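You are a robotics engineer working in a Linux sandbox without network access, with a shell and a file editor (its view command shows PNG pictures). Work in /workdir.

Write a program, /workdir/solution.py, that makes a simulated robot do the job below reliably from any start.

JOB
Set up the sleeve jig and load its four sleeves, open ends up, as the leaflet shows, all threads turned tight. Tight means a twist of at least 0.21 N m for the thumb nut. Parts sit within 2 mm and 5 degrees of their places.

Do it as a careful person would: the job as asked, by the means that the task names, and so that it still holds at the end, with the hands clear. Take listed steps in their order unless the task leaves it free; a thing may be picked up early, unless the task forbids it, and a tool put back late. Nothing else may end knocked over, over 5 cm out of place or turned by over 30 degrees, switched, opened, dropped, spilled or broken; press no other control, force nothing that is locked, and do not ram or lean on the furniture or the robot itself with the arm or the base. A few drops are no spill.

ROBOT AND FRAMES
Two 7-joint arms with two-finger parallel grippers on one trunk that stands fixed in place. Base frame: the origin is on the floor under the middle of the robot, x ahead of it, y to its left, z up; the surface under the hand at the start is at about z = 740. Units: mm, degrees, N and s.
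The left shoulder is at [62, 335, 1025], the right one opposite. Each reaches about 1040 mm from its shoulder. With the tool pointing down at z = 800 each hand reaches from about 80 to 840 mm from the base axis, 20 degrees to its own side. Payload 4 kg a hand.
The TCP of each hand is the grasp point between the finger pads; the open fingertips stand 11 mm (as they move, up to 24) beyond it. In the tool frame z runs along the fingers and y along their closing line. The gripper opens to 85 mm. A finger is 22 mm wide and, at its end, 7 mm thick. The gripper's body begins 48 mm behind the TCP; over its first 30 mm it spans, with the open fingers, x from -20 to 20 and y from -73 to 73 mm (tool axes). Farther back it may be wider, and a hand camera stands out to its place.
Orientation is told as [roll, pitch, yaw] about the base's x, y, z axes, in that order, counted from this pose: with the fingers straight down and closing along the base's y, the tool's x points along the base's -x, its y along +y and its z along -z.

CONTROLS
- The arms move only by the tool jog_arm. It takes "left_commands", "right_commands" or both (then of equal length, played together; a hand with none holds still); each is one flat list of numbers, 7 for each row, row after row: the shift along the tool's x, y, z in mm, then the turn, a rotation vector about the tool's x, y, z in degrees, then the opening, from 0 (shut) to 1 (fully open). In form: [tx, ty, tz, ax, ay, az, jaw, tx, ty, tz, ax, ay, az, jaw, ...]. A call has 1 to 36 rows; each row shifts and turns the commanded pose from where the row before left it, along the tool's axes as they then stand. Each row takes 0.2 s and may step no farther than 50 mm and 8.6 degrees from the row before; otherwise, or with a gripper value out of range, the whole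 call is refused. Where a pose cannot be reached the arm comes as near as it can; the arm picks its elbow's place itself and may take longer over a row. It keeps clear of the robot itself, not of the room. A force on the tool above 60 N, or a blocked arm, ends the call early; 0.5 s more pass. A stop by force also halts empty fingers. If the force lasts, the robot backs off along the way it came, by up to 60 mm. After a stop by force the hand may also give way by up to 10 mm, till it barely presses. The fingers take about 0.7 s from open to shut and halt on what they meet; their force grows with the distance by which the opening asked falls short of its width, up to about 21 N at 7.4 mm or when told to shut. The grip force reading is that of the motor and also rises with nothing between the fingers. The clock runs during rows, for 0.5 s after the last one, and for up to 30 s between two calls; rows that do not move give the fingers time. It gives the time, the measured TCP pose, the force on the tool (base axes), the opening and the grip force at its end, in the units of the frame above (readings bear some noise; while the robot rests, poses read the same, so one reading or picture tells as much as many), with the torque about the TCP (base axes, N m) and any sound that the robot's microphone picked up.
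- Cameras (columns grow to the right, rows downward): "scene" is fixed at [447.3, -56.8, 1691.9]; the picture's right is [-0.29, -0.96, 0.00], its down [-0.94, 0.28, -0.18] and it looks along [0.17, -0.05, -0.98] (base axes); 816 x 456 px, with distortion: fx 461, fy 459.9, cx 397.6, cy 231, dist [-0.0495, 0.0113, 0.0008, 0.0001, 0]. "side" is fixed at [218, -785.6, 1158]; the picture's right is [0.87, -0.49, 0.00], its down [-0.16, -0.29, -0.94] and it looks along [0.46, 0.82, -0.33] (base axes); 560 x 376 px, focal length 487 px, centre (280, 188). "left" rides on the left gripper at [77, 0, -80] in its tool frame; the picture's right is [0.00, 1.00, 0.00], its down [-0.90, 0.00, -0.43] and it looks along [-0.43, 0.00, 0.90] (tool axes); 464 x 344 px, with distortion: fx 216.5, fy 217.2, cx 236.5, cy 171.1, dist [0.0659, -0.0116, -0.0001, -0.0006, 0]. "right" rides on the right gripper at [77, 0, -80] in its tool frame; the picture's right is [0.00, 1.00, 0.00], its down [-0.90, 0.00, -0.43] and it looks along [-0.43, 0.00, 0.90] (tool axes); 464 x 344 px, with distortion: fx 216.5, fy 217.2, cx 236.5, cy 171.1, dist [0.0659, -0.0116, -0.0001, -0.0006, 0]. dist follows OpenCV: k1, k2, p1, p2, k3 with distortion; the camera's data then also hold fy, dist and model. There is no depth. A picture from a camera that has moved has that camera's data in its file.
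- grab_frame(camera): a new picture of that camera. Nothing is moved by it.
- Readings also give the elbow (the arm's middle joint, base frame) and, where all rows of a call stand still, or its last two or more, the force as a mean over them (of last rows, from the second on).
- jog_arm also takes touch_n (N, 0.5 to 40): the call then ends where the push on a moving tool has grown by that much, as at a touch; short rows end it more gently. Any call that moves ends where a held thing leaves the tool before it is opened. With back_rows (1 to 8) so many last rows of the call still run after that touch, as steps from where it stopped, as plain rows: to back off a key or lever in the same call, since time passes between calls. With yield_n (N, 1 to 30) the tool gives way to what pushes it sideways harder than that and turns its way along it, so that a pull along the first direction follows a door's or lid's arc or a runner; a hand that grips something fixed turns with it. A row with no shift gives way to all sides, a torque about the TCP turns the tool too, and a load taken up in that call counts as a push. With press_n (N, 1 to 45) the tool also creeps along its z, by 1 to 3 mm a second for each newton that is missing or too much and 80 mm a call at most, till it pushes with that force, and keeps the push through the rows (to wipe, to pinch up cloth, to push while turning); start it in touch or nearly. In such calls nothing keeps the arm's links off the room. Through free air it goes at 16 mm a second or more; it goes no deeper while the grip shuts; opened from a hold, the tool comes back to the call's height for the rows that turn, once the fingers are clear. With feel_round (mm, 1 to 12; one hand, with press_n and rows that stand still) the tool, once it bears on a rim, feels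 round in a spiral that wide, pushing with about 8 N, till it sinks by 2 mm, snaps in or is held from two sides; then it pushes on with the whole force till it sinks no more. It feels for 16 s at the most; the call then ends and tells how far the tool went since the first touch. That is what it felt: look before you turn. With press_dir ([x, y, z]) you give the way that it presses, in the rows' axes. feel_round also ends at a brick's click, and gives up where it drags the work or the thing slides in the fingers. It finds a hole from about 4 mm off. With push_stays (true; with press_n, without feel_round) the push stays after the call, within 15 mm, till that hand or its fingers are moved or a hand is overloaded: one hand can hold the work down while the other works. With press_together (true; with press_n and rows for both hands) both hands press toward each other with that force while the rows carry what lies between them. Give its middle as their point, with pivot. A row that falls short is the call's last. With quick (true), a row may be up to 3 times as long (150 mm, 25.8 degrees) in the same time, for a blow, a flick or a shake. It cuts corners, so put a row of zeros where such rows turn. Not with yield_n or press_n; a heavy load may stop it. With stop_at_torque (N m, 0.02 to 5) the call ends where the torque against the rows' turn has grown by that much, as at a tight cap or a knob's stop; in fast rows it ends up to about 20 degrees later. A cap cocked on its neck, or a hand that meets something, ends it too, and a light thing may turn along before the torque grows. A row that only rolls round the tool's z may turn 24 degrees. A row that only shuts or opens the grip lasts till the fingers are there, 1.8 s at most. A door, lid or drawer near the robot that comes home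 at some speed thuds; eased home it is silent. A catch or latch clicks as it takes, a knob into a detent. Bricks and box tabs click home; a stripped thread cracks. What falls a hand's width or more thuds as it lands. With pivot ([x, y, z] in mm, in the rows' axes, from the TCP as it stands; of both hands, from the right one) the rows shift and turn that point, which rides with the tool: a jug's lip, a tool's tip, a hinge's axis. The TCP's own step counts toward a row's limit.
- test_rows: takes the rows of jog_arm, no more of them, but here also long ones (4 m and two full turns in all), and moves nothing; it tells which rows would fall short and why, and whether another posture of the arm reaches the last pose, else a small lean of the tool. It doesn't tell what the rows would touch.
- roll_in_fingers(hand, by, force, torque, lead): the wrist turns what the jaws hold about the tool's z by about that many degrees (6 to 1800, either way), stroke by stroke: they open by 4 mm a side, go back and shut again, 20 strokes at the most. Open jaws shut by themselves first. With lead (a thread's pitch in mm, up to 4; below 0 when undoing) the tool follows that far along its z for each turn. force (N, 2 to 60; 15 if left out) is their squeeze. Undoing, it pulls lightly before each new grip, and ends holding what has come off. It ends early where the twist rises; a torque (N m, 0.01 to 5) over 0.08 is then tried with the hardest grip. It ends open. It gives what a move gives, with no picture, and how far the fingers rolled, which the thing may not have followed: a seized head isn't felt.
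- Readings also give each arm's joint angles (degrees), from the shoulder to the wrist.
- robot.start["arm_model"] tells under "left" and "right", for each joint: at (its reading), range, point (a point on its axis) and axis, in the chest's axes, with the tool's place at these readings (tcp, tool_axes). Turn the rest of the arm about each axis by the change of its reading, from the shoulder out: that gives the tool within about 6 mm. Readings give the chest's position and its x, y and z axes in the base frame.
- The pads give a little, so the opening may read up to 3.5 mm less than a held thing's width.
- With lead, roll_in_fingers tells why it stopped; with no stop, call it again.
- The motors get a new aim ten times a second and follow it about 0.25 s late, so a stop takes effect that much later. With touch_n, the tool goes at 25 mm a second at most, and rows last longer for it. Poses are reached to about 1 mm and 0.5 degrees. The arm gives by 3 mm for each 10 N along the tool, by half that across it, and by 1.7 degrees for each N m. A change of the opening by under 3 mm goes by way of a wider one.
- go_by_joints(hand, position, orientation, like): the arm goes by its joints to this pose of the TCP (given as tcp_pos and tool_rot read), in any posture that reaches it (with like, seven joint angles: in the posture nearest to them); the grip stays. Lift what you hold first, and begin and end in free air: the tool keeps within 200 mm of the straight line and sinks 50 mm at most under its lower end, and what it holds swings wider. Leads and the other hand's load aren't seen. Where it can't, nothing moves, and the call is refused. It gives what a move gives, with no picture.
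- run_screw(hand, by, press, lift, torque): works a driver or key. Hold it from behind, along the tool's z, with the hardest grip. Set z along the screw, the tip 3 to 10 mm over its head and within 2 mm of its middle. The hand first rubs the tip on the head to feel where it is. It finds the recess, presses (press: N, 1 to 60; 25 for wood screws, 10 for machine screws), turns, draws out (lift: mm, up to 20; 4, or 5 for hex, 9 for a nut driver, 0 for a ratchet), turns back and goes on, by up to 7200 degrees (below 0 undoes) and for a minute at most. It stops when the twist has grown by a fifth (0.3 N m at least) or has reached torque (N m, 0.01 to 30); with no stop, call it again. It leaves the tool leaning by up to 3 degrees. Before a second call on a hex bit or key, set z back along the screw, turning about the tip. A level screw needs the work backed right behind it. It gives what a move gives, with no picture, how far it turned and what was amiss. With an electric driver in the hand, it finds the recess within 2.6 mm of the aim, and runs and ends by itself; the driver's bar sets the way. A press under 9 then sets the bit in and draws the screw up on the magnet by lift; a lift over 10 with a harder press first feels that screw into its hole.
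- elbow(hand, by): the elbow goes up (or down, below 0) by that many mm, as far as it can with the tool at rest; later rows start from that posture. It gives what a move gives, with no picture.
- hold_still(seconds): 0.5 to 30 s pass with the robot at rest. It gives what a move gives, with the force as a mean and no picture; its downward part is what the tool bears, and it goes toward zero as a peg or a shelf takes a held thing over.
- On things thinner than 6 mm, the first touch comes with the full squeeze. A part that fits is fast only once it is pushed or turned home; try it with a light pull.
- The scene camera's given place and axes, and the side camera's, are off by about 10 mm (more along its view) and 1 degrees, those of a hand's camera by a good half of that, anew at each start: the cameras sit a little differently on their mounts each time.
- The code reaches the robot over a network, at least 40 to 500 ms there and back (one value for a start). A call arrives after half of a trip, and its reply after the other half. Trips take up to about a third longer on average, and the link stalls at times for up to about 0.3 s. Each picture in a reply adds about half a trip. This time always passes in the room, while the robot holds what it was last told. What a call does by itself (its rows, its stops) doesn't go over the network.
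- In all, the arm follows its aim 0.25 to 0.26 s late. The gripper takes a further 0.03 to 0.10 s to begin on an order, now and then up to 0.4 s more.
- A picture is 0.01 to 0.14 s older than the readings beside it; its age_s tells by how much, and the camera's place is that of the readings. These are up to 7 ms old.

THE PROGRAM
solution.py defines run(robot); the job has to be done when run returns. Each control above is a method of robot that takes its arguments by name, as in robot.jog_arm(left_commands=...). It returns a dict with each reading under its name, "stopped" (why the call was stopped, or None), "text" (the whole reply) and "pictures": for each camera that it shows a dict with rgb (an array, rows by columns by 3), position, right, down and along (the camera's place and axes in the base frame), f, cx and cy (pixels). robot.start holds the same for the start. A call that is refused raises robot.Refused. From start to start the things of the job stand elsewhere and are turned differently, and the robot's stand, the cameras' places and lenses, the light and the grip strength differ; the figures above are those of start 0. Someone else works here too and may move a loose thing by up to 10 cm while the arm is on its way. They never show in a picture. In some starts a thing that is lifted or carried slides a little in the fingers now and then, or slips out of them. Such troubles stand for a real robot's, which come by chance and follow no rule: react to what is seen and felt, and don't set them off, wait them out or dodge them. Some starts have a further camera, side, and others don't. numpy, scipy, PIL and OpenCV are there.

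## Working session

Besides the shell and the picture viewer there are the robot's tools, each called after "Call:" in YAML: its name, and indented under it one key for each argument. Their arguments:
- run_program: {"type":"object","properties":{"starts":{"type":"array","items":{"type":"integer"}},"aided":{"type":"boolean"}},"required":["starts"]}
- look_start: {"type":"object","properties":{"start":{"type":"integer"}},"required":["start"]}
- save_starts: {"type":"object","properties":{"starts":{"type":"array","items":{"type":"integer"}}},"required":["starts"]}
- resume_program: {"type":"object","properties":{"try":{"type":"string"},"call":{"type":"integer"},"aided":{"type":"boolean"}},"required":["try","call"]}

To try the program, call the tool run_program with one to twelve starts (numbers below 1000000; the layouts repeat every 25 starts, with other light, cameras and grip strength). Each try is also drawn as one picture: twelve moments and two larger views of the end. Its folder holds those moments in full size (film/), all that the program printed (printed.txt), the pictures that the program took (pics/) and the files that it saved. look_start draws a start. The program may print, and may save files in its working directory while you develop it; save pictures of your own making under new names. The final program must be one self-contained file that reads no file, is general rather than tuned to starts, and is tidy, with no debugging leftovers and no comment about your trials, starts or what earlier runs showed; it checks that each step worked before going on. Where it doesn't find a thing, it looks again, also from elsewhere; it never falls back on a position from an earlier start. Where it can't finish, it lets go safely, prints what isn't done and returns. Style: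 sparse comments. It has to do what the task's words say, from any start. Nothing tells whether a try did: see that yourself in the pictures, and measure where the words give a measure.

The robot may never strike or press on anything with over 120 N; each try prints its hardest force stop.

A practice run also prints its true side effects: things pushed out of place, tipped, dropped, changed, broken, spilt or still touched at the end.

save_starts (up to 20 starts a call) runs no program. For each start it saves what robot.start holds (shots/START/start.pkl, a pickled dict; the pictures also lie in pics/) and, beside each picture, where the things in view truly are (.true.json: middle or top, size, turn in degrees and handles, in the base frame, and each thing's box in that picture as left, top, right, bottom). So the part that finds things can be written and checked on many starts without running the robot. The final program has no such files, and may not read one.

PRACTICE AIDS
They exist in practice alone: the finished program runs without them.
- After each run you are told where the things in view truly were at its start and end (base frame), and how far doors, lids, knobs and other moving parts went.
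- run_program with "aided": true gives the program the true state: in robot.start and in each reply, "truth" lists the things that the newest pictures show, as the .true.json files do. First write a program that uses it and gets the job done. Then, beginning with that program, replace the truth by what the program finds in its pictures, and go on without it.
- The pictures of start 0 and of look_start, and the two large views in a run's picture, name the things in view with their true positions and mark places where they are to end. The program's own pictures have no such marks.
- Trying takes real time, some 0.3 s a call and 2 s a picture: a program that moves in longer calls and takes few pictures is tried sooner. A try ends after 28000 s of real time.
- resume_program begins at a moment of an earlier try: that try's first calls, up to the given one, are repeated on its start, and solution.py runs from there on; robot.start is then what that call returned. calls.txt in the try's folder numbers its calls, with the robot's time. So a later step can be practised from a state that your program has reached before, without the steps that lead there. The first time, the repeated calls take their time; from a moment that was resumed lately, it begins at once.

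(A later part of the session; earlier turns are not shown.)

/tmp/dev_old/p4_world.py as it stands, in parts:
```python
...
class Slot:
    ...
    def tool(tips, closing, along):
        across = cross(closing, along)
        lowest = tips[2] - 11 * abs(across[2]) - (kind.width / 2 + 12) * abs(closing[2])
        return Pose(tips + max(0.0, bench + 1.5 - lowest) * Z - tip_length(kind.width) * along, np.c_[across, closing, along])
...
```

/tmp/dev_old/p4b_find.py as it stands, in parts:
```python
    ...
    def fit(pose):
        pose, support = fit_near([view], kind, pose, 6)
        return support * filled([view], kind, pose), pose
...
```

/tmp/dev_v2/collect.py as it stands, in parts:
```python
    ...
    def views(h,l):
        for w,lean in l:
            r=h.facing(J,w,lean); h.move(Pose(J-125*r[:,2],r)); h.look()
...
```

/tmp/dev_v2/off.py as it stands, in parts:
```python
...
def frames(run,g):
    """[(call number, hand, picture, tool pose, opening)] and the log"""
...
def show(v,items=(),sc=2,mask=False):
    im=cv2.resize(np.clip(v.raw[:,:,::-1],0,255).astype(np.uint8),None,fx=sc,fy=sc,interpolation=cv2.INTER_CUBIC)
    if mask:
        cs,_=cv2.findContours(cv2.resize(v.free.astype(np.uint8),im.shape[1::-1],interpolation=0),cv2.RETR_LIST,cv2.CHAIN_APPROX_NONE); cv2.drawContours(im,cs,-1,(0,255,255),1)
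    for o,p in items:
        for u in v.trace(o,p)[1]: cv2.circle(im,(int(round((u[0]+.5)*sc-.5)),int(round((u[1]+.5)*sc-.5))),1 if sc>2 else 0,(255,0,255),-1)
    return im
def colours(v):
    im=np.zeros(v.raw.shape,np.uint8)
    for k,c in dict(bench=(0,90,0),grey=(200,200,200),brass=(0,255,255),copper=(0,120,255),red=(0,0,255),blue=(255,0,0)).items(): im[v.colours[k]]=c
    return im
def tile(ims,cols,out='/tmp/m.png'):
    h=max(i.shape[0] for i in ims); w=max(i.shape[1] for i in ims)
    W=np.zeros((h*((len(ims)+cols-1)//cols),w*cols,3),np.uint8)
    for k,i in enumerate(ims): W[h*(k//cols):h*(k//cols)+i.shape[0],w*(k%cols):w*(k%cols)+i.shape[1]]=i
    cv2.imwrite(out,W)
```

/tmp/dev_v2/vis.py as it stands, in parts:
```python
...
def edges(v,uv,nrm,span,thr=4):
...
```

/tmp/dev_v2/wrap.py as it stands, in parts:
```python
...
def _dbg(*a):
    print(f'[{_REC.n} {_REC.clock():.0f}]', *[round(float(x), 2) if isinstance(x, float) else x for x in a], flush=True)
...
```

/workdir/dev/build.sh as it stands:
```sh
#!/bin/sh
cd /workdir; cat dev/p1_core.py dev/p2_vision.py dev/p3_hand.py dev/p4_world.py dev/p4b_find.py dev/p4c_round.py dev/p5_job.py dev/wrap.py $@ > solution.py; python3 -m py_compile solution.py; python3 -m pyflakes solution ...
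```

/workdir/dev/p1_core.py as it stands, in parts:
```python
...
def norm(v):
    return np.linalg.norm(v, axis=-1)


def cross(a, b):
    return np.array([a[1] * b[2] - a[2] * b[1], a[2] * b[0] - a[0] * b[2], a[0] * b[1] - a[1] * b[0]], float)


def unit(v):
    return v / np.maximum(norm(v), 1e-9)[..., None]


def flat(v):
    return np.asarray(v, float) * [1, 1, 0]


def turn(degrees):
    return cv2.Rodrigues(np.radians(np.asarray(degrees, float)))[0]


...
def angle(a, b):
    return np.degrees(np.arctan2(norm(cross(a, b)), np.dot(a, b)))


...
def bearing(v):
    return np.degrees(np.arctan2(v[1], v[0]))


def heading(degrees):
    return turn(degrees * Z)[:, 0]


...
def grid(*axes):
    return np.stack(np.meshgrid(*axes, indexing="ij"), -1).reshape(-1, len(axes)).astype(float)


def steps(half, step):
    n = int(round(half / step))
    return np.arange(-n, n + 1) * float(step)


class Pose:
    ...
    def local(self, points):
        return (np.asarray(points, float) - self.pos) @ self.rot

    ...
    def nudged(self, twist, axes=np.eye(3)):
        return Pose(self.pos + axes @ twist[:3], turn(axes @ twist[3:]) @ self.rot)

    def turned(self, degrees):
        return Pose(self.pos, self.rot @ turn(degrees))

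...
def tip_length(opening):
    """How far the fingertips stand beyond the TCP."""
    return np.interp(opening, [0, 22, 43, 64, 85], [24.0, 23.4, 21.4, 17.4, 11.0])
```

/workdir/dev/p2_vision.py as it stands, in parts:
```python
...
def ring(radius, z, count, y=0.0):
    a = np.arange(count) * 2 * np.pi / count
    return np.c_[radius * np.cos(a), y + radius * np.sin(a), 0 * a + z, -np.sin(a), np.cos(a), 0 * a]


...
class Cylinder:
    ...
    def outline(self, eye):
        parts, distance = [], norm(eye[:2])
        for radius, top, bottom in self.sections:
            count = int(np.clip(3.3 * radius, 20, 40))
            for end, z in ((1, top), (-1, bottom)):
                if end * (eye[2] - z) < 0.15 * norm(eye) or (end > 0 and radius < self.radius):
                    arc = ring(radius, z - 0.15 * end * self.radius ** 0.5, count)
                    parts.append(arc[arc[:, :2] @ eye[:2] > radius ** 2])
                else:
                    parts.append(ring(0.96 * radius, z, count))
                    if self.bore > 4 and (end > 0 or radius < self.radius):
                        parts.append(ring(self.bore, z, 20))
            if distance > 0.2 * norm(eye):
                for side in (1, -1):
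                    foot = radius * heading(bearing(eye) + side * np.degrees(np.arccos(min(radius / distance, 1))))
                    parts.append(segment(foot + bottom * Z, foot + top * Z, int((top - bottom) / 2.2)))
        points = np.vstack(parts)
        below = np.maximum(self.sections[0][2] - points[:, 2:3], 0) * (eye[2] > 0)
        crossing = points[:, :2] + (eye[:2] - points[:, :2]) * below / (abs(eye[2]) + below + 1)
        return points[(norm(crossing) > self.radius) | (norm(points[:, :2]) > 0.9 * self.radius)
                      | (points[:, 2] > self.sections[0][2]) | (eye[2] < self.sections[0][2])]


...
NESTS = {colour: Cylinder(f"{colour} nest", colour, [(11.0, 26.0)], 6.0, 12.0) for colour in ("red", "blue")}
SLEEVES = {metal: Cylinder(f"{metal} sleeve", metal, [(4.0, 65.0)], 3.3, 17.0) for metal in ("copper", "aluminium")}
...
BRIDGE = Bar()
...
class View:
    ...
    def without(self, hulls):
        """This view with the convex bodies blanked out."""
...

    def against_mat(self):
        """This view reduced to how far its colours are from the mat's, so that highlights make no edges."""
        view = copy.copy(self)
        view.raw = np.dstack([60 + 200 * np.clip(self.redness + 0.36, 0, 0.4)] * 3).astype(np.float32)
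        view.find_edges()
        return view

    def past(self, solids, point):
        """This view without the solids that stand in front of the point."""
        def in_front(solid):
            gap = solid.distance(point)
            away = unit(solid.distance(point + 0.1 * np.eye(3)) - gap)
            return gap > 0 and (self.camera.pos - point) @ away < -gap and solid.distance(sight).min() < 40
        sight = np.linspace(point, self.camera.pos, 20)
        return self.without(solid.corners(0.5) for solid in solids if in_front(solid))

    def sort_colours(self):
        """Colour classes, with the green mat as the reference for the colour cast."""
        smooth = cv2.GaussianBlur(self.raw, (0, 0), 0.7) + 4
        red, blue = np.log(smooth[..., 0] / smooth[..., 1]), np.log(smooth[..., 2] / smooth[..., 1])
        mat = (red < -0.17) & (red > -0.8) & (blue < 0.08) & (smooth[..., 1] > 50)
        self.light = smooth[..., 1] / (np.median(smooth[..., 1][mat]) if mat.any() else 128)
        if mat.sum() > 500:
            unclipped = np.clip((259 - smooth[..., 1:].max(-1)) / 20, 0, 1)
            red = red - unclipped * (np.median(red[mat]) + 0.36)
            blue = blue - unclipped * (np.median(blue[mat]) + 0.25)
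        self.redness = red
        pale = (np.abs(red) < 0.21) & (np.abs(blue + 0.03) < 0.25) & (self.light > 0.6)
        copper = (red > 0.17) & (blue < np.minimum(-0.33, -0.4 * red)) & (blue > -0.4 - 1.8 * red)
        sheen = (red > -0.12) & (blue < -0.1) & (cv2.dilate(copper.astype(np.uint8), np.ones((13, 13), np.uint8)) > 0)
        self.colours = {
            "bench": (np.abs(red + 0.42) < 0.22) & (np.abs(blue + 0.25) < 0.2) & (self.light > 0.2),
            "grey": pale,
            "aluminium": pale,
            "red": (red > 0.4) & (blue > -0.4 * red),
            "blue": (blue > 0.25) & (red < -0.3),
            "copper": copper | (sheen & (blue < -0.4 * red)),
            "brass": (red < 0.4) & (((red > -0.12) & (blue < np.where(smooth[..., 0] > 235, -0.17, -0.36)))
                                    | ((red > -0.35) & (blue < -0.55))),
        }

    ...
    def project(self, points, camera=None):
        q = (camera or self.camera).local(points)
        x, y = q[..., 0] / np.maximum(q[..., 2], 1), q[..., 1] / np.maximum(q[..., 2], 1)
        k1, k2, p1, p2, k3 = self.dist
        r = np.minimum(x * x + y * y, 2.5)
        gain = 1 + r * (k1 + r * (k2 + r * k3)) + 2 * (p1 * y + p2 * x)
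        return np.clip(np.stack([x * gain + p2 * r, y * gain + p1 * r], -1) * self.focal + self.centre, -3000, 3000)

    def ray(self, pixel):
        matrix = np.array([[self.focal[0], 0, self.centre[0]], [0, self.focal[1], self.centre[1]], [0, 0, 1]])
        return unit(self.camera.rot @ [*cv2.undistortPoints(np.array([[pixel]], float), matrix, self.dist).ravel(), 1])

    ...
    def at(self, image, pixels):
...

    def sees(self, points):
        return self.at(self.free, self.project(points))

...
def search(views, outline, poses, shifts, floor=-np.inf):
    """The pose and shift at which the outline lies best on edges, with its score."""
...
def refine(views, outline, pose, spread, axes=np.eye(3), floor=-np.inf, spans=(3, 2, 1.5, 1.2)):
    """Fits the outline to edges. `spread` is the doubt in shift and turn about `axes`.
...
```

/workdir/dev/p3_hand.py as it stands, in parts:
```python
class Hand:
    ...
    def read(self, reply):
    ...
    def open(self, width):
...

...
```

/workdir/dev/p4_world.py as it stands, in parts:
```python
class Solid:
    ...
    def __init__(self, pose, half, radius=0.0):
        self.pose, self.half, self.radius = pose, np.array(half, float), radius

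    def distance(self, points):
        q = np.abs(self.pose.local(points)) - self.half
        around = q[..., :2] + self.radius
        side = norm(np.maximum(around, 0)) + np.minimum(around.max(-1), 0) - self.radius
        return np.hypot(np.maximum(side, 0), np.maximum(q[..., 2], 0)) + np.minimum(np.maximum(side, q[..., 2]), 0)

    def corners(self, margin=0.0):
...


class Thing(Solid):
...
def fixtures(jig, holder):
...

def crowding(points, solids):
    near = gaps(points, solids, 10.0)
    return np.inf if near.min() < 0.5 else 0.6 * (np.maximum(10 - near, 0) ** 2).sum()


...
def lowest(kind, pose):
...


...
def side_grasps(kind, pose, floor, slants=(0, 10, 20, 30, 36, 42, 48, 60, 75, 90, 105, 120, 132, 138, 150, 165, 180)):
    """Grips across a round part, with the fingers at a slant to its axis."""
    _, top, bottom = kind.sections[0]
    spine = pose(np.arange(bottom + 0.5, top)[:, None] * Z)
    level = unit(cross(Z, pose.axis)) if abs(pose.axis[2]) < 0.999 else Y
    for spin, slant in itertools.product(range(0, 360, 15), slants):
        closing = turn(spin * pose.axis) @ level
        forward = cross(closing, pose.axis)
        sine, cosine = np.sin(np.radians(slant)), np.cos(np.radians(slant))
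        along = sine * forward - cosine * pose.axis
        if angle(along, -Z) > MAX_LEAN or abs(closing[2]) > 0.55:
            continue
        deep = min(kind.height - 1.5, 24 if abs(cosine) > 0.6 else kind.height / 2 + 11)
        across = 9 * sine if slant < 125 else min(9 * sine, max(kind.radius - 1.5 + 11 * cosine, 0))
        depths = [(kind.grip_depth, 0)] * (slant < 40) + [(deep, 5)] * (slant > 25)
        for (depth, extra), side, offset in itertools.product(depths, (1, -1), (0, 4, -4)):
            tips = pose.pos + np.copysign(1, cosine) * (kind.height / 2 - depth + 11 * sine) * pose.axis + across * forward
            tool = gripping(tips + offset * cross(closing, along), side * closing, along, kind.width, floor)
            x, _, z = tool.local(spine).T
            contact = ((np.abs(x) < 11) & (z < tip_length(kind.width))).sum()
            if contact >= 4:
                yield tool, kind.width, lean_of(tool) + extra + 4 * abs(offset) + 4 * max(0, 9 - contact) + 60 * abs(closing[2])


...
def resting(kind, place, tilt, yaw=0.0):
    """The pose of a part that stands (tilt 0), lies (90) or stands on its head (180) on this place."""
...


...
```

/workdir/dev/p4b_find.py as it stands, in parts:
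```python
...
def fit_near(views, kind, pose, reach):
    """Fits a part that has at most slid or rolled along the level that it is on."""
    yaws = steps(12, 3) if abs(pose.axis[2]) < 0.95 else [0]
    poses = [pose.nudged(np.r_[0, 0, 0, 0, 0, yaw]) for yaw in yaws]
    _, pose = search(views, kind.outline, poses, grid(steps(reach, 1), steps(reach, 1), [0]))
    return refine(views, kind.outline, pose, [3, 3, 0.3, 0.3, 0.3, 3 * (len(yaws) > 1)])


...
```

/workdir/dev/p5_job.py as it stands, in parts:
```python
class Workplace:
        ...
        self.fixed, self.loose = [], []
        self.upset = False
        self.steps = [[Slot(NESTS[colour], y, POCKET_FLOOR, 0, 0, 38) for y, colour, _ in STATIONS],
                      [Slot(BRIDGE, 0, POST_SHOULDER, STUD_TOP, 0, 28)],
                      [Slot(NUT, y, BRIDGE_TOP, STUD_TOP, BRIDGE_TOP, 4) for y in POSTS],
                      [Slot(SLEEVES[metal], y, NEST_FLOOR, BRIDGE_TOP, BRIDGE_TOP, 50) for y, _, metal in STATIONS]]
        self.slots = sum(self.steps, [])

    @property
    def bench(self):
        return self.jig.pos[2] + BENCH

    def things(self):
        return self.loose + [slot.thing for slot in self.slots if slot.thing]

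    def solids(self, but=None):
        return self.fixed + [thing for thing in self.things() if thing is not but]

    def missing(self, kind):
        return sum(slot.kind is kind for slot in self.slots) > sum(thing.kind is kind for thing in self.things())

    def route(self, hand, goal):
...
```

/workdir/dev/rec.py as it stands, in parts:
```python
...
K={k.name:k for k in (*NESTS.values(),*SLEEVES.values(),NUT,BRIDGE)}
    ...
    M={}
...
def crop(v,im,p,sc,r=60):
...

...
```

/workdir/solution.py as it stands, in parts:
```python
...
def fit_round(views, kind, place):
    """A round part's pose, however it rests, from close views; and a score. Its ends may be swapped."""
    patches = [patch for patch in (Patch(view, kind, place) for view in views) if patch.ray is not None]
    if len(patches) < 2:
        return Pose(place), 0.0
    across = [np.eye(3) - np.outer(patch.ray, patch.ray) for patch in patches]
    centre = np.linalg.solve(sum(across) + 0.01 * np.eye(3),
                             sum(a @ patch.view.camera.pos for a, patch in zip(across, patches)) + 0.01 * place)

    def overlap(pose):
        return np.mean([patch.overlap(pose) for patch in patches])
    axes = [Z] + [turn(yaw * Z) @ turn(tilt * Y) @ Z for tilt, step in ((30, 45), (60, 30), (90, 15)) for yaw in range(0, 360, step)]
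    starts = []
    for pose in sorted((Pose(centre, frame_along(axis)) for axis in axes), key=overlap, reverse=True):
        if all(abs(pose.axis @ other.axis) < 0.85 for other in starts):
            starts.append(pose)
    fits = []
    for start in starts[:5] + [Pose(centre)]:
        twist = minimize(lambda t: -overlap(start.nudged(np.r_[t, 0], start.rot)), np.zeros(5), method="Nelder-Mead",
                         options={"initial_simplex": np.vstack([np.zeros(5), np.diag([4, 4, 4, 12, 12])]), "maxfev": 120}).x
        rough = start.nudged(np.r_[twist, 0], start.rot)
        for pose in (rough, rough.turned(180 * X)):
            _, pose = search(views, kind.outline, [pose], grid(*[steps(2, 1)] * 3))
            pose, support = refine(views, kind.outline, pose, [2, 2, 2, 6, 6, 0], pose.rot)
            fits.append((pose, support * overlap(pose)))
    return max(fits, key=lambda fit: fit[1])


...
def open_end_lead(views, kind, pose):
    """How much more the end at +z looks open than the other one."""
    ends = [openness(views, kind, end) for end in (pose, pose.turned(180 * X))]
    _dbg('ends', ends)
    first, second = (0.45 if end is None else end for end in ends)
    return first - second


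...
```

```bash
cd /workdir; python3 - <<'E'
s=open('dev/p2_vision.py').read()
a=s.index("    def against_mat"); b=s.index("    def past(")
s=s[:a]+s[b:]
s=s.replace("        self.redness = red\n","")
open('dev/p2_vision.py','w').write(s)
E
sed -n '95,210p' runs/012_start41/printed.txt | grep -v "hole \|kept\|gap\|grip plan" | cut -c1-190; grep -h "inspected" runs/01[01]*/printed.txt | cut -c1-170 | wc -l
```

```text
[185 455] ----- guide bridge
[189 463] bridge [ 448.1 -234.4  746.3] [-0.7  2.4  2.1] 0.68
[191 478] examined guide bridge [ 448.3 -236.3  746.4] [0. 0. 1.] 0.78 1.0 truth-est [ 0.7  0.3 -1.4] tilt 0 yaw -88.0
[198 492] held guide bridge [0.3 0.4 0.2] [ 0.   0.1 -0. ] 0.65 truth-est [-0.   0.1 -1.6] tilt 3 yaw -90.0 jig [ 0.6  0.2 -0. ] -0.14 0.89
[204 500] seated? guide bridge [0.9 0.2 0.7] 0.78 1.0 truth-est [ 1.1 -0.4 -0.8] tilt 0 yaw -90.0
[204 500] ----- thumb nut 128 mm left of the middle
[207 513] examined thumb nut [467.  129.1 748.1] [-0. -0.  1.] 0.79 1.0 truth-est [ 1.  -1.1 -0.1] tilt 0 yaw -65.0
[212 524] *** DROPPED thumb nut near [529.4 105.2 864.9]
thumb nut 128 mm left of the middle: dropped on purpose
[214 527] ----- thumb nut 128 mm left of the middle
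[222 546] inspected thumb nut [439.1 149.2 748.9] [438.  150.7 743.3] [ 0. -0.  1.] 0.56 truth-est [ 1.  -0.7  4.7] tilt 180 yaw 167.0
[222 546] rests [438.  150.7 743.3] [ 0. -0.  1.] truth-est [ 1.  -0.7  4.7] tilt 180 yaw 167.0
[224 578] examined thumb nut [498.1 -28.3 748.2] [0. 0. 1.] 0.78 1.0 truth-est [ 0.9 -0.7 -0.2] tilt 0 yaw 101.0
[231 591] held thumb nut [ 0.  -0.4  0. ] [-0.1  0.4  0. ] 0.48 truth-est [ 0.  -0.3 -0.5] tilt 0 yaw 132.0 jig [-0.1  0.3 -0. ] -0.13 0.43
[237 599] ----- thumb nut 128 mm right of the middle
[239 634] examined thumb nut [438.2 150.9 743.2] [ 0. -0.  1.] 0.51 0.97 truth-est [ 0.8 -0.9  4.8] tilt 180 yaw 167.0
[244 642] set aside 0 [490.2 -13.4 740.2] 105.0 [-9.2 -2.5  0. ]
[248 651] ----- thumb nut 128 mm right of the middle
[251 660] examined thumb nut [489.  -13.  748.2] [-0.  0.  1.] 0.41 1.0 
[257 672] *** DROPPED thumb nut near [522.2 -50.5 866.1]
thumb nut 128 mm right of the middle: dropped on purpose
[259 675] ----- thumb nut 128 mm right of the middle
[267 692] inspected thumb nut [489.3 -73.  748.3] [490.3 -72.2 748.1] [-0. -0.  1.] 0.62 truth-est [ 0.7  0.2 -0.1] tilt 0 yaw 136.0
[267 692] rests [490.4 -72.2 748.2] [-0. -0.  1.] truth-est [ 0.6  0.2 -0.2] tilt 0 yaw 136.0
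[269 697] examined thumb nut [490.1 -71.9 748.2] [0. 0. 1.] 0.67 1.0 truth-est [ 0.9 -0.1 -0.2] tilt 0 yaw 136.0
[275 709] held thumb nut [0.3 0.1 0.2] [ 0.   0.3 -0. ] 0.84 truth-est [ 0.5 -0.8 -0.1] tilt 0 yaw 47.0 jig [0.2 0.1 0. ] -0.13 0.68
[280 716] ----- aluminium sleeve 74 mm left of the middle
[282 718] examined aluminium sleeve [ 686.4 -274.8  778.6] [0. 0. 1.] 0.5 0.88 truth-est [ 0.6 -0.2 -0.6] tilt 0 yaw 90.0
[288 731] held aluminium sleeve [-0.1  0.5 -0. ] [-0.1 -0.1 -0. ] 0.44 truth-est [ 0.4 -0.1  0.4] tilt 0 yaw 96.0 jig [0.1 0.4 0. ] -0.13 0.96
[293 740] seated? aluminium sleeve 74 mm left of the middle [ 0.2  0.1 -0.5] 0.36 0.96 truth-est [0.6 0.7 0.3] tilt 0 yaw 96.0
[293 740] ----- copper sleeve 30 mm left of the middle
[295 744] examined copper sleeve [ 642.4 -274.8  778.6] [ 0. -0.  1.] 0.42 0.64 truth-est [ 0.6 -0.2 -0.6] tilt 0 yaw 90.0
[301 755] *** DROPPED copper sleeve near [ 635.6 -250.9  905.5]
copper sleeve 30 mm left of the middle: dropped on purpose
[301 755] ----- copper sleeve 30 mm left of the middle
[311 778] inspected copper sleeve [ 639.9 -283.8  769. ] [ 637.8 -265.9  799.2] [-0. -0.  1.] 0.33 truth-est [ 0.2 -0.1 -1.2] tilt 0 yaw 90.0
[311 778] ends [np.float64(0.4247457608032296), None]
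[313 788] ends [np.float64(0.605245244280733), None]
[313 788] ends [np.float64(0.605245244280733), None]
[313 788] rests [ 637.9 -265.7  798.7] [-0.  0.  1.] truth-est [ 0.1 -0.3 -0.7] tilt 0 yaw 90.0
[315 792] examined copper sleeve [ 638.1 -267.2  798.7] [ 0. -0.  1.] 0.76 0.51 truth-est [-0.1  1.2 -0.7] tilt 0 yaw 90.0
[321 806] *** DROPPED copper sleeve near [611.7 -39.9 904.8]
copper sleeve 30 mm left of the middle: dropped on purpose
[321 806] ----- copper sleeve 30 mm left of the middle
[324 809] seated? copper sleeve 30 mm left of the middle [-0.1 -0.2 -5.8] 0.33 0.14 truth-est [-88.   -3.  -63.4] tilt 90 yaw 146.0
[328 819] seated? copper sleeve 30 mm left of the middle [-0.1 -0.1 15. ] 0.09 0.0 truth-est [-88.   -3.1 -84.2] tilt 90 yaw 146.0
copper sleeve 30 mm left of the middle: the copper sleeve is not seated
[328 819] ----- copper sleeve 30 mm left of the middle
[338 846] inspected copper sleeve [566.4 -41.4 743.3] [565.9 -42.4 742.6] [ 0.5  0.8 -0. ] 0.22 truth-est [ 0.1 -0.6  1.4] tilt 90 yaw 146.0
[338 846] ends [np.float64(0.3729967176914215), np.float64(0.31669554114341736)]
[338 846] ends [np.float64(0.3729967176914215), np.float64(0.31669554114341736)]
[340 850] ends [np.float64(0.3729967176914215), np.float64(0.3703768984173234)]
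[340 850] rests [566.  -42.7 744.2] [0.6 0.8 0. ] truth-est [ 0.  -0.3 -0.2] tilt 90 yaw 146.0
[342 857] examined copper sleeve [ 686.1 -314.9  778.6] [-0. -0.  1.] 0.48 0.47 truth-est [ 0.9 -0.1 -0.6] tilt 0 yaw 90.0
[348 869] held copper sleeve [-0.4 -0.2 -0.3] [0.2 0.1 0. ] 0.43 truth-est [-0.4 -0.7  0.1] tilt 0 yaw 120.0 jig [ 0.4  0.2 -0. ] -0.15 0.91
[353 878] seated? copper sleeve 30 mm left of the middle [-0.1  0.1  2.5] 0.28 0.67 truth-est [ 1.  -1.3 -2.7] tilt 0 yaw 120.0
[357 888] seated? copper sleeve 30 mm left of the middle [ 0.  -0.1  0.1] 0.59 0.82 truth-est [ 0.9 -1.1 -0.2] tilt 0 yaw 120.0
[357 888] ----- aluminium sleeve 30 mm right of the middle
[359 892] examined aluminium sleeve [ 642.4 -314.9  778.6] [ 0. -0.  1.] 0.62 0.99 truth-est [ 0.6 -0.1 -0.6] tilt 0 yaw 90.0
[365 904] *** DROPPED aluminium sleeve near [ 620.2 -250.4  905.3]
aluminium sleeve 30 mm right of the middle: dropped on purpose
[365 904] ----- aluminium sleeve 30 mm right of the middle
[377 931] inspected aluminium sleeve [ 606.9 -267.   743.2] [ 626.2 -287.1  778.8] [0.  0.4 0.9] 0.04 truth-est [ 1.8 21.1 19.2] tilt 0 yaw 94.0
[383 949] inspected aluminium sleeve [568.8 -30.3 742.8] [611.7 -10.3 791.5] [ 0.2 -0.8  0.5] 0.07 truth-est [43.3 15.3 21.5] tilt 0 yaw 96.0
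[391 972] inspected aluminium sleeve [269.3 -45.  743.7] [246.2  10.3 730.8] [ 0.1 -0.5  0.9] 0.04 truth-est [408.8  -5.3  82.2] tilt 0 yaw 96.0
[397 992] inspected aluminium sleeve [ 632.1 -396.6  744. ] [ 646.4 -454.5  757.1] [-1. -0. -0.] 0.08 truth-est [-18.4 188.5  40.9] tilt 0 yaw 94.0
[407 1015] inspected aluminium sleeve [ 258.1 -466.   742.9] [ 258.1 -466.   742.9] [0. 0. 1.] 0.0 truth-est [369.9 200.   55.1] tilt 0 yaw 94.0
[413 1030] inspected aluminium sleeve [ 669.6 -234.2  743.6] [ 662.5 -261.1  763.3] [ 0.9 -0.1 -0.4] 0.04 truth-est [-34.5  -4.9  34.7] tilt 0 yaw 94.0
[421 1054] inspected aluminium sleeve [ 583.6 -310.9  743.6] [ 626.1 -299.7  766. ] [ 0.6 -0.   0.8] 0.05 truth-est [20.9 65.7 -2. ] tilt 104 yaw -9.0
[427 1064] inspected aluminium sleeve [1021.7 -268.5  743.6] [1021.7 -268.5  743.6] [0. 0. 1.] 0.0 truth-est [-374.7   34.5   20.4] tilt 104 yaw -9.0
[430 1072] inspected aluminium sleeve [1063.7  399.5  743.9] [1063.7  399.5  743.9] [0. 0. 1.] 0.0 truth-est [-408.7 -394.5   69.1] tilt 0 yaw 96.0
[438 1089] inspected aluminium sleeve [1021.4  149.6  742.9] [1021.4  149.6  742.9] [0. 0. 1.] 0.0 truth-est [-366.4 -144.6   70.1] tilt 0 yaw 96.0
aluminium sleeve 30 mm right of the middle: no aluminium sleeve was found
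[438 1089] ----- copper sleeve 74 mm right of the middle
[440 1095] examined copper sleeve [562.5 -42.2 744.2] [ 0.5  0.8 -0. ] 0.46 0.24 truth-est [ 3.5 -0.8 -0.2] tilt 90 yaw 146.0
copper sleeve 74 mm right of the middle: the fingers missed the copper sleeve
[445 1103] ----- copper sleeve 74 mm right of the middle
6
```

```bash
cd /workdir; cat > dev/p4c_round.py <<'E'


class Patch:
    """The patch of a part's colour that a view shows near a place."""

    def __init__(self, view, kind, place):
        self.view, self.kind = view, kind
        reach = int((kind.height / 2 + 45) * view.focal[0] / max(view.camera.local(place)[2], 50))
        self.corner = np.clip(np.round(view.project(place)).astype(int) - reach, 0, view.size - 1)
        window = np.s_[self.corner[1]:self.corner[1] + 2 * reach, self.corner[0]:self.corner[0] + 2 * reach]
        self.free = view.free[window]
        coloured = view.colours[kind.colour][window] & self.free
        _, labels, stats, middles = cv2.connectedComponentsWithStats(coloured.astype(np.uint8))
        weight = stats[:, 4] / (1 + (3.5 * norm(middles + self.corner - view.project(place)) / reach) ** 2)
        weight[0] = 0
        self.mask = (labels == weight.argmax()) & (labels > 0)
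        self.ray = view.ray(middles[weight.argmax()] + self.corner) if self.mask.sum() > 30 else None

    def overlap(self, pose):
        body = np.zeros(self.mask.shape, np.uint8)
        pixels = self.view.project(pose(0.97 * self.kind.surface)) - self.corner
        cv2.fillConvexPoly(body, cv2.convexHull(np.round(8 * pixels).astype(np.int32)), 1, shift=3)
        body = (body > 0) & self.free
        return (body & self.mask).sum() / max((body | self.mask).sum(), 1)


def overlap(patches, pose):
    return np.mean([patch.overlap(pose) for patch in patches])


def fits_askew(views, patches, kind, centre):
    """Poses at any tilt in which the part covers its patches, each with its support by edges."""
    axes = [turn(yaw * Z) @ turn(tilt * Y) @ Z for tilt, step in ((30, 45), (60, 30), (90, 15)) for yaw in range(0, 360, step)]
    starts = []
    for pose in sorted((Pose(centre, frame_along(axis)) for axis in axes), key=lambda pose: -overlap(patches, pose)):
        if all(abs(pose.axis @ other.axis) < 0.85 for other in starts):
            starts.append(pose)
    for start in starts[:5] + [Pose(centre)]:
        twist = minimize(lambda t: -overlap(patches, start.nudged(np.r_[t, 0], start.rot)), np.zeros(5), method="Nelder-Mead",
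                         options={"initial_simplex": np.vstack([np.zeros(5), np.diag([4, 4, 4, 12, 12])]), "maxfev": 120}).x
        rough = start.nudged(np.r_[twist, 0], start.rot)
        for pose in (rough, rough.turned(180 * X)):
            _, pose = search(views, kind.outline, [pose], grid(*[steps(3, 1)] * 3))
            yield refine(views, kind.outline, pose, [2, 2, 2, 6, 6, 0], pose.rot, spans=(2, 1.5, 1.2))


def fits_at_rest(views, kind, places):
    """The best poses standing, lying and standing on its head at one of these places, each with its support by edges."""
    lying = [(90, yaw) for yaw in (range(0, 180, 5) if kind in SLEEVES.values() else range(0, 360, 12))]
    for attitudes in ([(0, 0)], lying, [(180, 0)]):
        _, pose = search(views, kind.outline, [resting(kind, np.zeros(3), *attitude) for attitude in attitudes], places)
        yield refine(views, kind.outline, pose, [2, 2, 0, 0, 0, 4], spans=(2, 1.5, 1.2))


def fit_round(views, kind, place, solids, confusing):
    """A score and a round part's pose, however it rests, from close views. Its ends may be swapped."""
    patches = [Patch(view.without(confusing), kind, place) for view in views]
    patches = [patch for patch in patches if patch.ray is not None]
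    if len(patches) < 2:
        return 0.0, Pose(place)
    across = [np.eye(3) - np.outer(patch.ray, patch.ray) for patch in patches]
    centre = np.linalg.solve(sum(across) + 0.01 * np.eye(3),
                             sum(a @ patch.view.camera.pos for a, patch in zip(across, patches)) + 0.01 * place)
    fits = [(support * overlap(patches, pose), pose) for pose, support in fits_askew(views, patches, kind, centre)]
    centre = max(fits, key=lambda fit: fit[0])[1].pos
    fits = [(score, pose) for score, pose in fits if lowest(kind, pose) > solids[0].top - 1]
    places = put_down(centre + grid(steps(6, 1), steps(6, 1), [0]), solids)
    fits += [(1.3 * support * overlap(patches, pose), pose) for pose, support in fits_at_rest(views, kind, places)]
    return max(fits, key=lambda fit: fit[0])


def openness(views, kind, pose):
    """About 1 if the end at +z looks open and -1 if it looks shut; 0 if no view faces it.

    A bore is dark. The shut end of a lying sleeve is dark too, but it mirrors the green mat."""
    top, total, weights = kind.height / 2, 0.0, 1e-6
    middle = pose(np.vstack([ring(share * kind.bore, top, 8)[:, :3] for share in (0.2, 0.5)]))
    for view in views:
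        eye = pose.local(view.camera.pos) - top * Z
        if unit(eye)[2] < 0.4 or not view.sees(middle).all():
            continue
        if kind in NESTS.values():
            face = pose(ring((kind.bore + kind.radius) / 2, top, 24)[:, :3])
            verdict = np.log(view.colour_at(face).max() / view.colour_at(middle).max()) / 0.3 - 1
        elif pose.axis[2] > 0.7:
            wall = pose(kind.radius * heading(bearing(eye)) + (top - np.arange(5, 14, 2)[:, None]) * Z)
            verdict = np.log(view.colour_at(wall)[0] / view.colour_at(middle)[0]) / 0.4
        else:
            beside = [view.colour_at(middle + shift * cross(pose.axis, Z)) for shift in steps(2, 1)]
            redness = max(np.log(red / green) for red, green, _ in beside)
            verdict = (redness - 0.5) / 0.3 if kind.colour == "copper" else (redness + 0.22) / 0.12
        weight = unit(eye)[2] / norm(eye) * 100
        total, weights = total + weight ** 2 * verdict, weights + weight ** 2
    return total / weights


def open_end_lead(views, kind, pose):
    """How much more the end at +z looks open than the other one."""
    ends = [openness(views, kind, end) for end in (pose, pose.turned(180 * X))]
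    _dbg('ends', ends)
    return ends[0] - ends[1]
E
python3 - <<'E'
s=open('dev/p2_vision.py').read()
s=s.replace('''    def sees(self, points):''','''    def colour_at(self, points):
        return np.median(self.at(self.raw, self.project(points)), 0) + 8

    def sees(self, points):''')
s=s.replace("count = int(np.clip(3.3 * radius, 20, 40))","count = int(np.clip(3.3 * radius, 24, 40))")
open('dev/p2_vision.py','w').write(s)
s=open('dev/p4_world.py').read()
s=s.replace('''np.array(half, float), radius

''','''np.array(half, float), radius
        self.reach_up = np.abs(pose.rot[2]) @ self.half

''') if False else s
s=s.replace('''    def distance(self, points):
        q = np.abs''','''    @property
    def top(self):
        return self.corners()[:, 2].max()

    def distance(self, points):
        q = np.abs''')
s=s.replace('''def crowding(points, solids):''','''def put_down(places, solids):
    """The places, each on the highest of the solids that stands there."""
    tops = [np.where(solid.distance(flat(places) + (solid.top - 0.5) * Z) < 0, solid.top, 0) for solid in solids]
    return flat(places) + np.max(tops, 0)[:, None] * Z


def crowding(points, solids):''')
s=s.replace('''            if contact >= 4:
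''','''            overreach = (tool(grid([-11, 11], [0], [tip_length(kind.width)])) - pose.pos) @ forward
            if contact >= 4 and overreach.max() > 2.2:
''')
open('dev/p4_world.py','w').write(s)
s=open('dev/p4b_find.py').read()
s=s.replace("[3, 3, 0.3, 0.3, 0.3, 3 * (len(yaws) > 1)])","[3, 3, 0.3, 0.3, 0.3, 3 * (len(yaws) > 1)], spans=(1.6, 1.4, 1.2))")
open('dev/p4b_find.py','w').write(s)
E
grep -n "calibrated\|^\[.*holder" runs/01[012]*/printed.txt | cut -c1-200
```

```text
runs/010_start5/printed.txt:1:[14 36] calibrated right [ 3.1  0.  -0.7 -0.  -0.3  0.1] [ 604.8 -220.5  785. ] 0.04 0.76
runs/010_start5/printed.txt:2:[25 70] calibrated left [ 5.2 -5.9 14.7  0.2 -0.4  0. ] [ 605.1 -221.2  784.4] -0.05 0.82
runs/010_start5/printed.txt:3:[25 70] holder [   9.7 -225.3  -19. ] 0.84 leaflet [220.   -0.2 -42. ]
runs/010_start8/printed.txt:1:[13 28] calibrated right [ 0.2 -3.5 10.7 -0.7  0.4 -0.2] [ 654.7 -169.1  784.7] 0.04 0.83
runs/010_start8/printed.txt:2:[24 61] calibrated left [-3.1 -3.3  7.   0.5 -0.1  0.3] [ 654.4 -168.5  784.3] 0.03 0.85
runs/010_start8/printed.txt:3:[24 61] holder [  10.  -225.5  -18.9] 0.84 leaflet [216.    5.9 -42. ]
runs/011_start16/printed.txt:1:[13 31] calibrated right [  0.7   1.8 -10.9  -0.3  -0.    0.4] [655.1 -69.9 785.2] -0.06 0.81
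runs/011_start16/printed.txt:2:[24 66] calibrated left [-0.8  1.4 -4.  -0.1 -0.6  0.2] [656.  -69.2 784.9] -0.05 0.9
runs/011_start16/printed.txt:3:[24 66] holder [  10.6 -225.   -19. ] 0.88 leaflet [204.   10.2 -42. ]
runs/011_start33/printed.txt:1:[13 29] calibrated right [ 2.8  5.8 -4.4  0.4  0.5 -0.1] [ 655.7 -169.2  785.3] -0.19 0.67
runs/011_start33/printed.txt:2:[24 61] calibrated left [-1.2  3.7 -2.4  0.4  0.7 -0.7] [ 655.6 -168.5  784.3] -0.11 0.82
runs/011_start33/printed.txt:3:[24 61] holder [  11.2 -224.4  -19.2] 0.79 leaflet [218.    4.7 -42. ]
runs/012_start41/printed.txt:1:[13 27] calibrated right [-0.6 -0.2  3.  -0.   0.5 -0.1] [654.  -69.8 785.2] -0.13 0.75
runs/012_start41/printed.txt:2:[24 60] calibrated left [ 4.2  5.2 -7.5 -0.2  0.2 -0.4] [653.5 -69.5 784.4] -0.13 0.8
runs/012_start41/printed.txt:3:[24 60] holder [  10.7 -224.9  -19.1] 0.83 leaflet [204.   10.5 -42. ]
runs/012_start58/printed.txt:1:[13 29] calibrated right [ 4.  -3.9 -2.5 -0.2  0.2  0.4] [ 654.8 -170.6  785.1] -0.09 0.78
runs/012_start58/printed.txt:2:[24 63] calibrated left [-0.4  3.8 -7.2  0.2  0.2 -0.2] [ 654.9 -171.2  784.9] -0.1 0.88
runs/012_start58/printed.txt:3:[24 63] holder [  10.5 -224.8  -19. ] 0.85 leaflet [218.    2.3 -42. ]
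```

```bash
cd /workdir; cat >> dev/rec.py <<'E'
def scene(run,name):
    L=open(f'/workdir/runs/{run}/printed.txt').read()
    m=re.search(r'calibrated right \[.*?\] \[(.*?)\] (\S+)',L); jig=Pose(np.array(m[1].split(),float),turn(float(m[2])*Z))
    h=np.array(re.search(r'holder \[(.*?)\]',L)[1].split(),float); holder=jig@Pose(h)
    S=fixtures(jig,holder)
    if 'sleeve' in name or 'nut' in name: S.append(Thing(BRIDGE,jig@Pose([0,0,29])))
    return jig,holder,S
def last_views(run,n,count=3):
    fr,_=frames(run,g) if run not in view.__defaults__[0] else view.__defaults__[0][run]
    ns=[f[0] for f in fr if f[0]<=n][-count:]
    return [view(run,k)[0] for k in ns],view(run,ns[-1])[1]
E
cat > /tmp/t46.py <<'E'
exec(open('/workdir/dev/rec.py').read())
for run in sys.argv[1:]:
  for l in open(f'/workdir/runs/{run}/printed.txt'):
    m=re.match(r'\[(\d+) \d+\] inspected (.*?) \[(.*?)\] \[(.*?)\] \[.*?\] (\S+) truth-est \[(.*?)\] tilt (\d+)',l)
    if not m: continue
    n,name=int(m[1]),m[2]; place,old,d=[np.array(m[i].split(),float) for i in (3,4,6)]; true=old+d; k=K[name]
    jig,holder,S=scene(run,name); views,rep=last_views(run,n)
    if norm(views[0].camera.pos-place)>300: continue
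    t=time.time()
    views=[v.past(S,place) for v in views]
    conf=[s.corners(2) for s in S[3:] if s.top>765 or s is S[4]] if k.colour=='aluminium' else []
    score,pose=fit_round(views,k,place,S,conf)
    print(run[4:],n,name,'dist',round(norm(place-true)),'old',m[5],'new',round(score,2),'err',pose.pos-true,'tilt',round(angle(pose.axis,Z)),m[7],'ends',np.round([openness(views,k,e) for e in (pose,pose.turned(180*X))],1),round(time.time()-t,1))
E
(python3 /tmp/t46.py 012_start41 > /tmp/a.txt &  python3 /tmp/t46.py 012_start58 011_start16 011_start33 010_start5 010_start8 > /tmp/b.txt; wait); cat /tmp/a.txt /tmp/b.txt; nproc
```

```text
start41 41 blue nest dist 8 old 0.54 new 0.58 err [-0.77  0.12  0.2 ] tilt 180 180 ends [ 0.  -1.2] 2.4
start41 57 blue nest dist 4 old 0.46 new 0.57 err [-0.95  0.25  0.2 ] tilt 90 90 ends [-0.4  0. ] 2.5
start41 96 blue nest dist 7 old 0.5 new 0.47 err [-0.63  0.6   0.34] tilt 0 0 ends [2.1 0. ] 2.6
start41 222 thumb nut dist 1 old 0.56 new 0.59 err [-0.7   0.62  0.2 ] tilt 180 180 ends [0. 1.] 3.3
start41 267 thumb nut dist 2 old 0.62 new 0.76 err [-0.48 -0.14  0.2 ] tilt 0 0 ends [1.4 0. ] 3.0
start41 311 copper sleeve dist 34 old 0.33 new 0.16 err [-3.39 -6.34  0.6 ] tilt 0 0 ends [0. 0.] 2.5
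start41 338 copper sleeve dist 2 old 0.22 new 0.05 err [ 6.12 -0.99  0.2 ] tilt 90 90 ends [-1.6 -2.4] 2.5
start41 377 aluminium sleeve dist 59 old 0.04 new 0.06 err [ -8.76 -22.82  14.03] tilt 89 0 ends [1.5 0.9] 2.2
start41 383 aluminium sleeve dist 117 old 0.07 new 0.09 err [-59.24 -28.85 -35.25] tilt 26 0 ends [-0.5  0. ] 2.2
start41 391 aluminium sleeve dist 395 old 0.04 new 0.01 err [-411.62  -18.49  -68.8 ] tilt 90 0 ends [0. 0.] 2.4
start41 397 aluminium sleeve dist 141 old 0.08 new 0.1 err [  10.61 -188.77  -48.62] tilt 88 0 ends [1.9 0. ] 1.8
start41 407 aluminium sleeve dist 424 old 0.0 new 0.0 err [-369.9 -200.   -55.1] tilt 0 0 ends [0.2 0. ] 0.0
start41 413 aluminium sleeve dist 76 old 0.04 new 0.0 err [25.83 74.77 53.7 ] tilt 0 0 ends [-0.2  0. ] 1.6
start41 421 aluminium sleeve dist 102 old 0.05 new 0.09 err [ -63.97 -116.3    54.85] tilt 49 104 ends [8.7 1.5] 1.6
start41 459 copper sleeve dist 5 old 0.26 new 0.49 err [-1.55 -0.06  0.2 ] tilt 90 90 ends [0.  1.1] 2.1
start41 486 copper sleeve dist 3 old 0.26 new 0.52 err [-1.    0.63  0.2 ] tilt 90 90 ends [0. 1.] 2.8
start41 510 copper sleeve dist 3 old 0.29 new 0.47 err [-1.41  0.46 -0.59] tilt 90 90 ends [0.7 0. ] 2.3
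start41 536 copper sleeve dist 4 old 0.3 new 0.56 err [-1.72  0.83  0.2 ] tilt 90 90 ends [0.  0.9] 2.7
start41 562 copper sleeve dist 4 old 0.28 new 0.47 err [-1.66  0.71 -0.66] tilt 90 90 ends [ 1.  -0.9] 2.9
start41 597 copper sleeve dist 11 old 0.3 new 0.41 err [-2.14  0.69  0.2 ] tilt 90 90 ends [-0.3  1. ] 2.9
start58 176 thumb nut dist 833 old 0.0 new 0.0 err [-379.6 -736.6  -84.4] tilt 0 0 ends [-1.4  0. ] 0.0
start58 182 thumb nut dist 895 old 0.0 new 0.05 err [-400.75 -773.9   -62.77] tilt 76 0 ends [ 3.7 -0.8] 2.2
start58 192 thumb nut dist 87 old 0.05 new 0.05 err [-22.85 -97.95 -52.66] tilt 131 0 ends [0.  2.7] 2.4
start58 203 thumb nut dist 194 old 0.04 new 0.01 err [  26.52 -150.01  -39.9 ] tilt 180 0 ends [ 0.  -0.2] 2.5
start58 209 thumb nut dist 619 old 0.03 new 0.02 err [ -33.08 -643.97  -55.21] tilt 44 0 ends [0. 0.] 2.3
start58 223 thumb nut dist 164 old 0.0 new 0.0 err [ -59.1 -127.6  -84.5] tilt 0 0 ends [1.1 0. ] 0.0
start58 296 aluminium sleeve dist 11 old 0.42 new 0.3 err [1.25 0.97 0.1 ] tilt 90 90 ends [0.  0.1] 2.4
start58 325 aluminium sleeve dist 250 old 0.03 new 0.03 err [-260.71   90.34    0.1 ] tilt 90 90 ends [0. 0.] 2.5
start58 331 aluminium sleeve dist 3 old 0.3 new 0.31 err [ 0.18 -0.44  0.1 ] tilt 90 90 ends [-1.3  1. ] 2.9
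start58 364 aluminium sleeve dist 17 old 0.26 new 0.21 err [0.64 1.66 0.1 ] tilt 90 90 ends [ 1.  -1.1] 2.3
start16 50 blue nest dist 4 old 0.62 new 0.72 err [ 1.62 -0.16  0.2 ] tilt 90 90 ends [-0.8  0.1] 2.8
start33 65 red nest dist 5 old 0.32 new 0.34 err [1.83 1.24 0.3 ] tilt 180 180 ends [ 0.  -1.1] 2.3
start33 83 red nest dist 4 old 0.4 new 0.41 err [ 0.75 -0.04  0.3 ] tilt 0 0 ends [1.3 0. ] 2.6
start33 102 red nest dist 6 old 0.39 new 0.28 err [2.27 0.94 0.3 ] tilt 180 180 ends [ 0.  -1.2] 1.7
start8 78 blue nest dist 4 old 0.53 new 0.68 err [-0.26  0.35 -0.3 ] tilt 90 90 ends [-0.5 -1.1] 2.3
2
```

```bash
cd /workdir; cat > /tmp/t47.py <<'E'
exec(open('/workdir/dev/rec.py').read())
ims=[]
for n,p in ((311,(638,-266,798)),(338,(566,-43,744)),(377,(628,-266,798)),(421,(647,-234,764))):
    views,rep=last_views('012_start41',n); p=np.array(p,float)
    for v in views:
        ims.append(crop(v,show(v,[],2),p,2,80)); ims.append(crop(v,cv2.resize(colours(v),None,fx=2,fy=2,interpolation=0),p,2,80))
tile(ims,6)
E
python3 /tmp/t47.py
```

```text
(no output)
```

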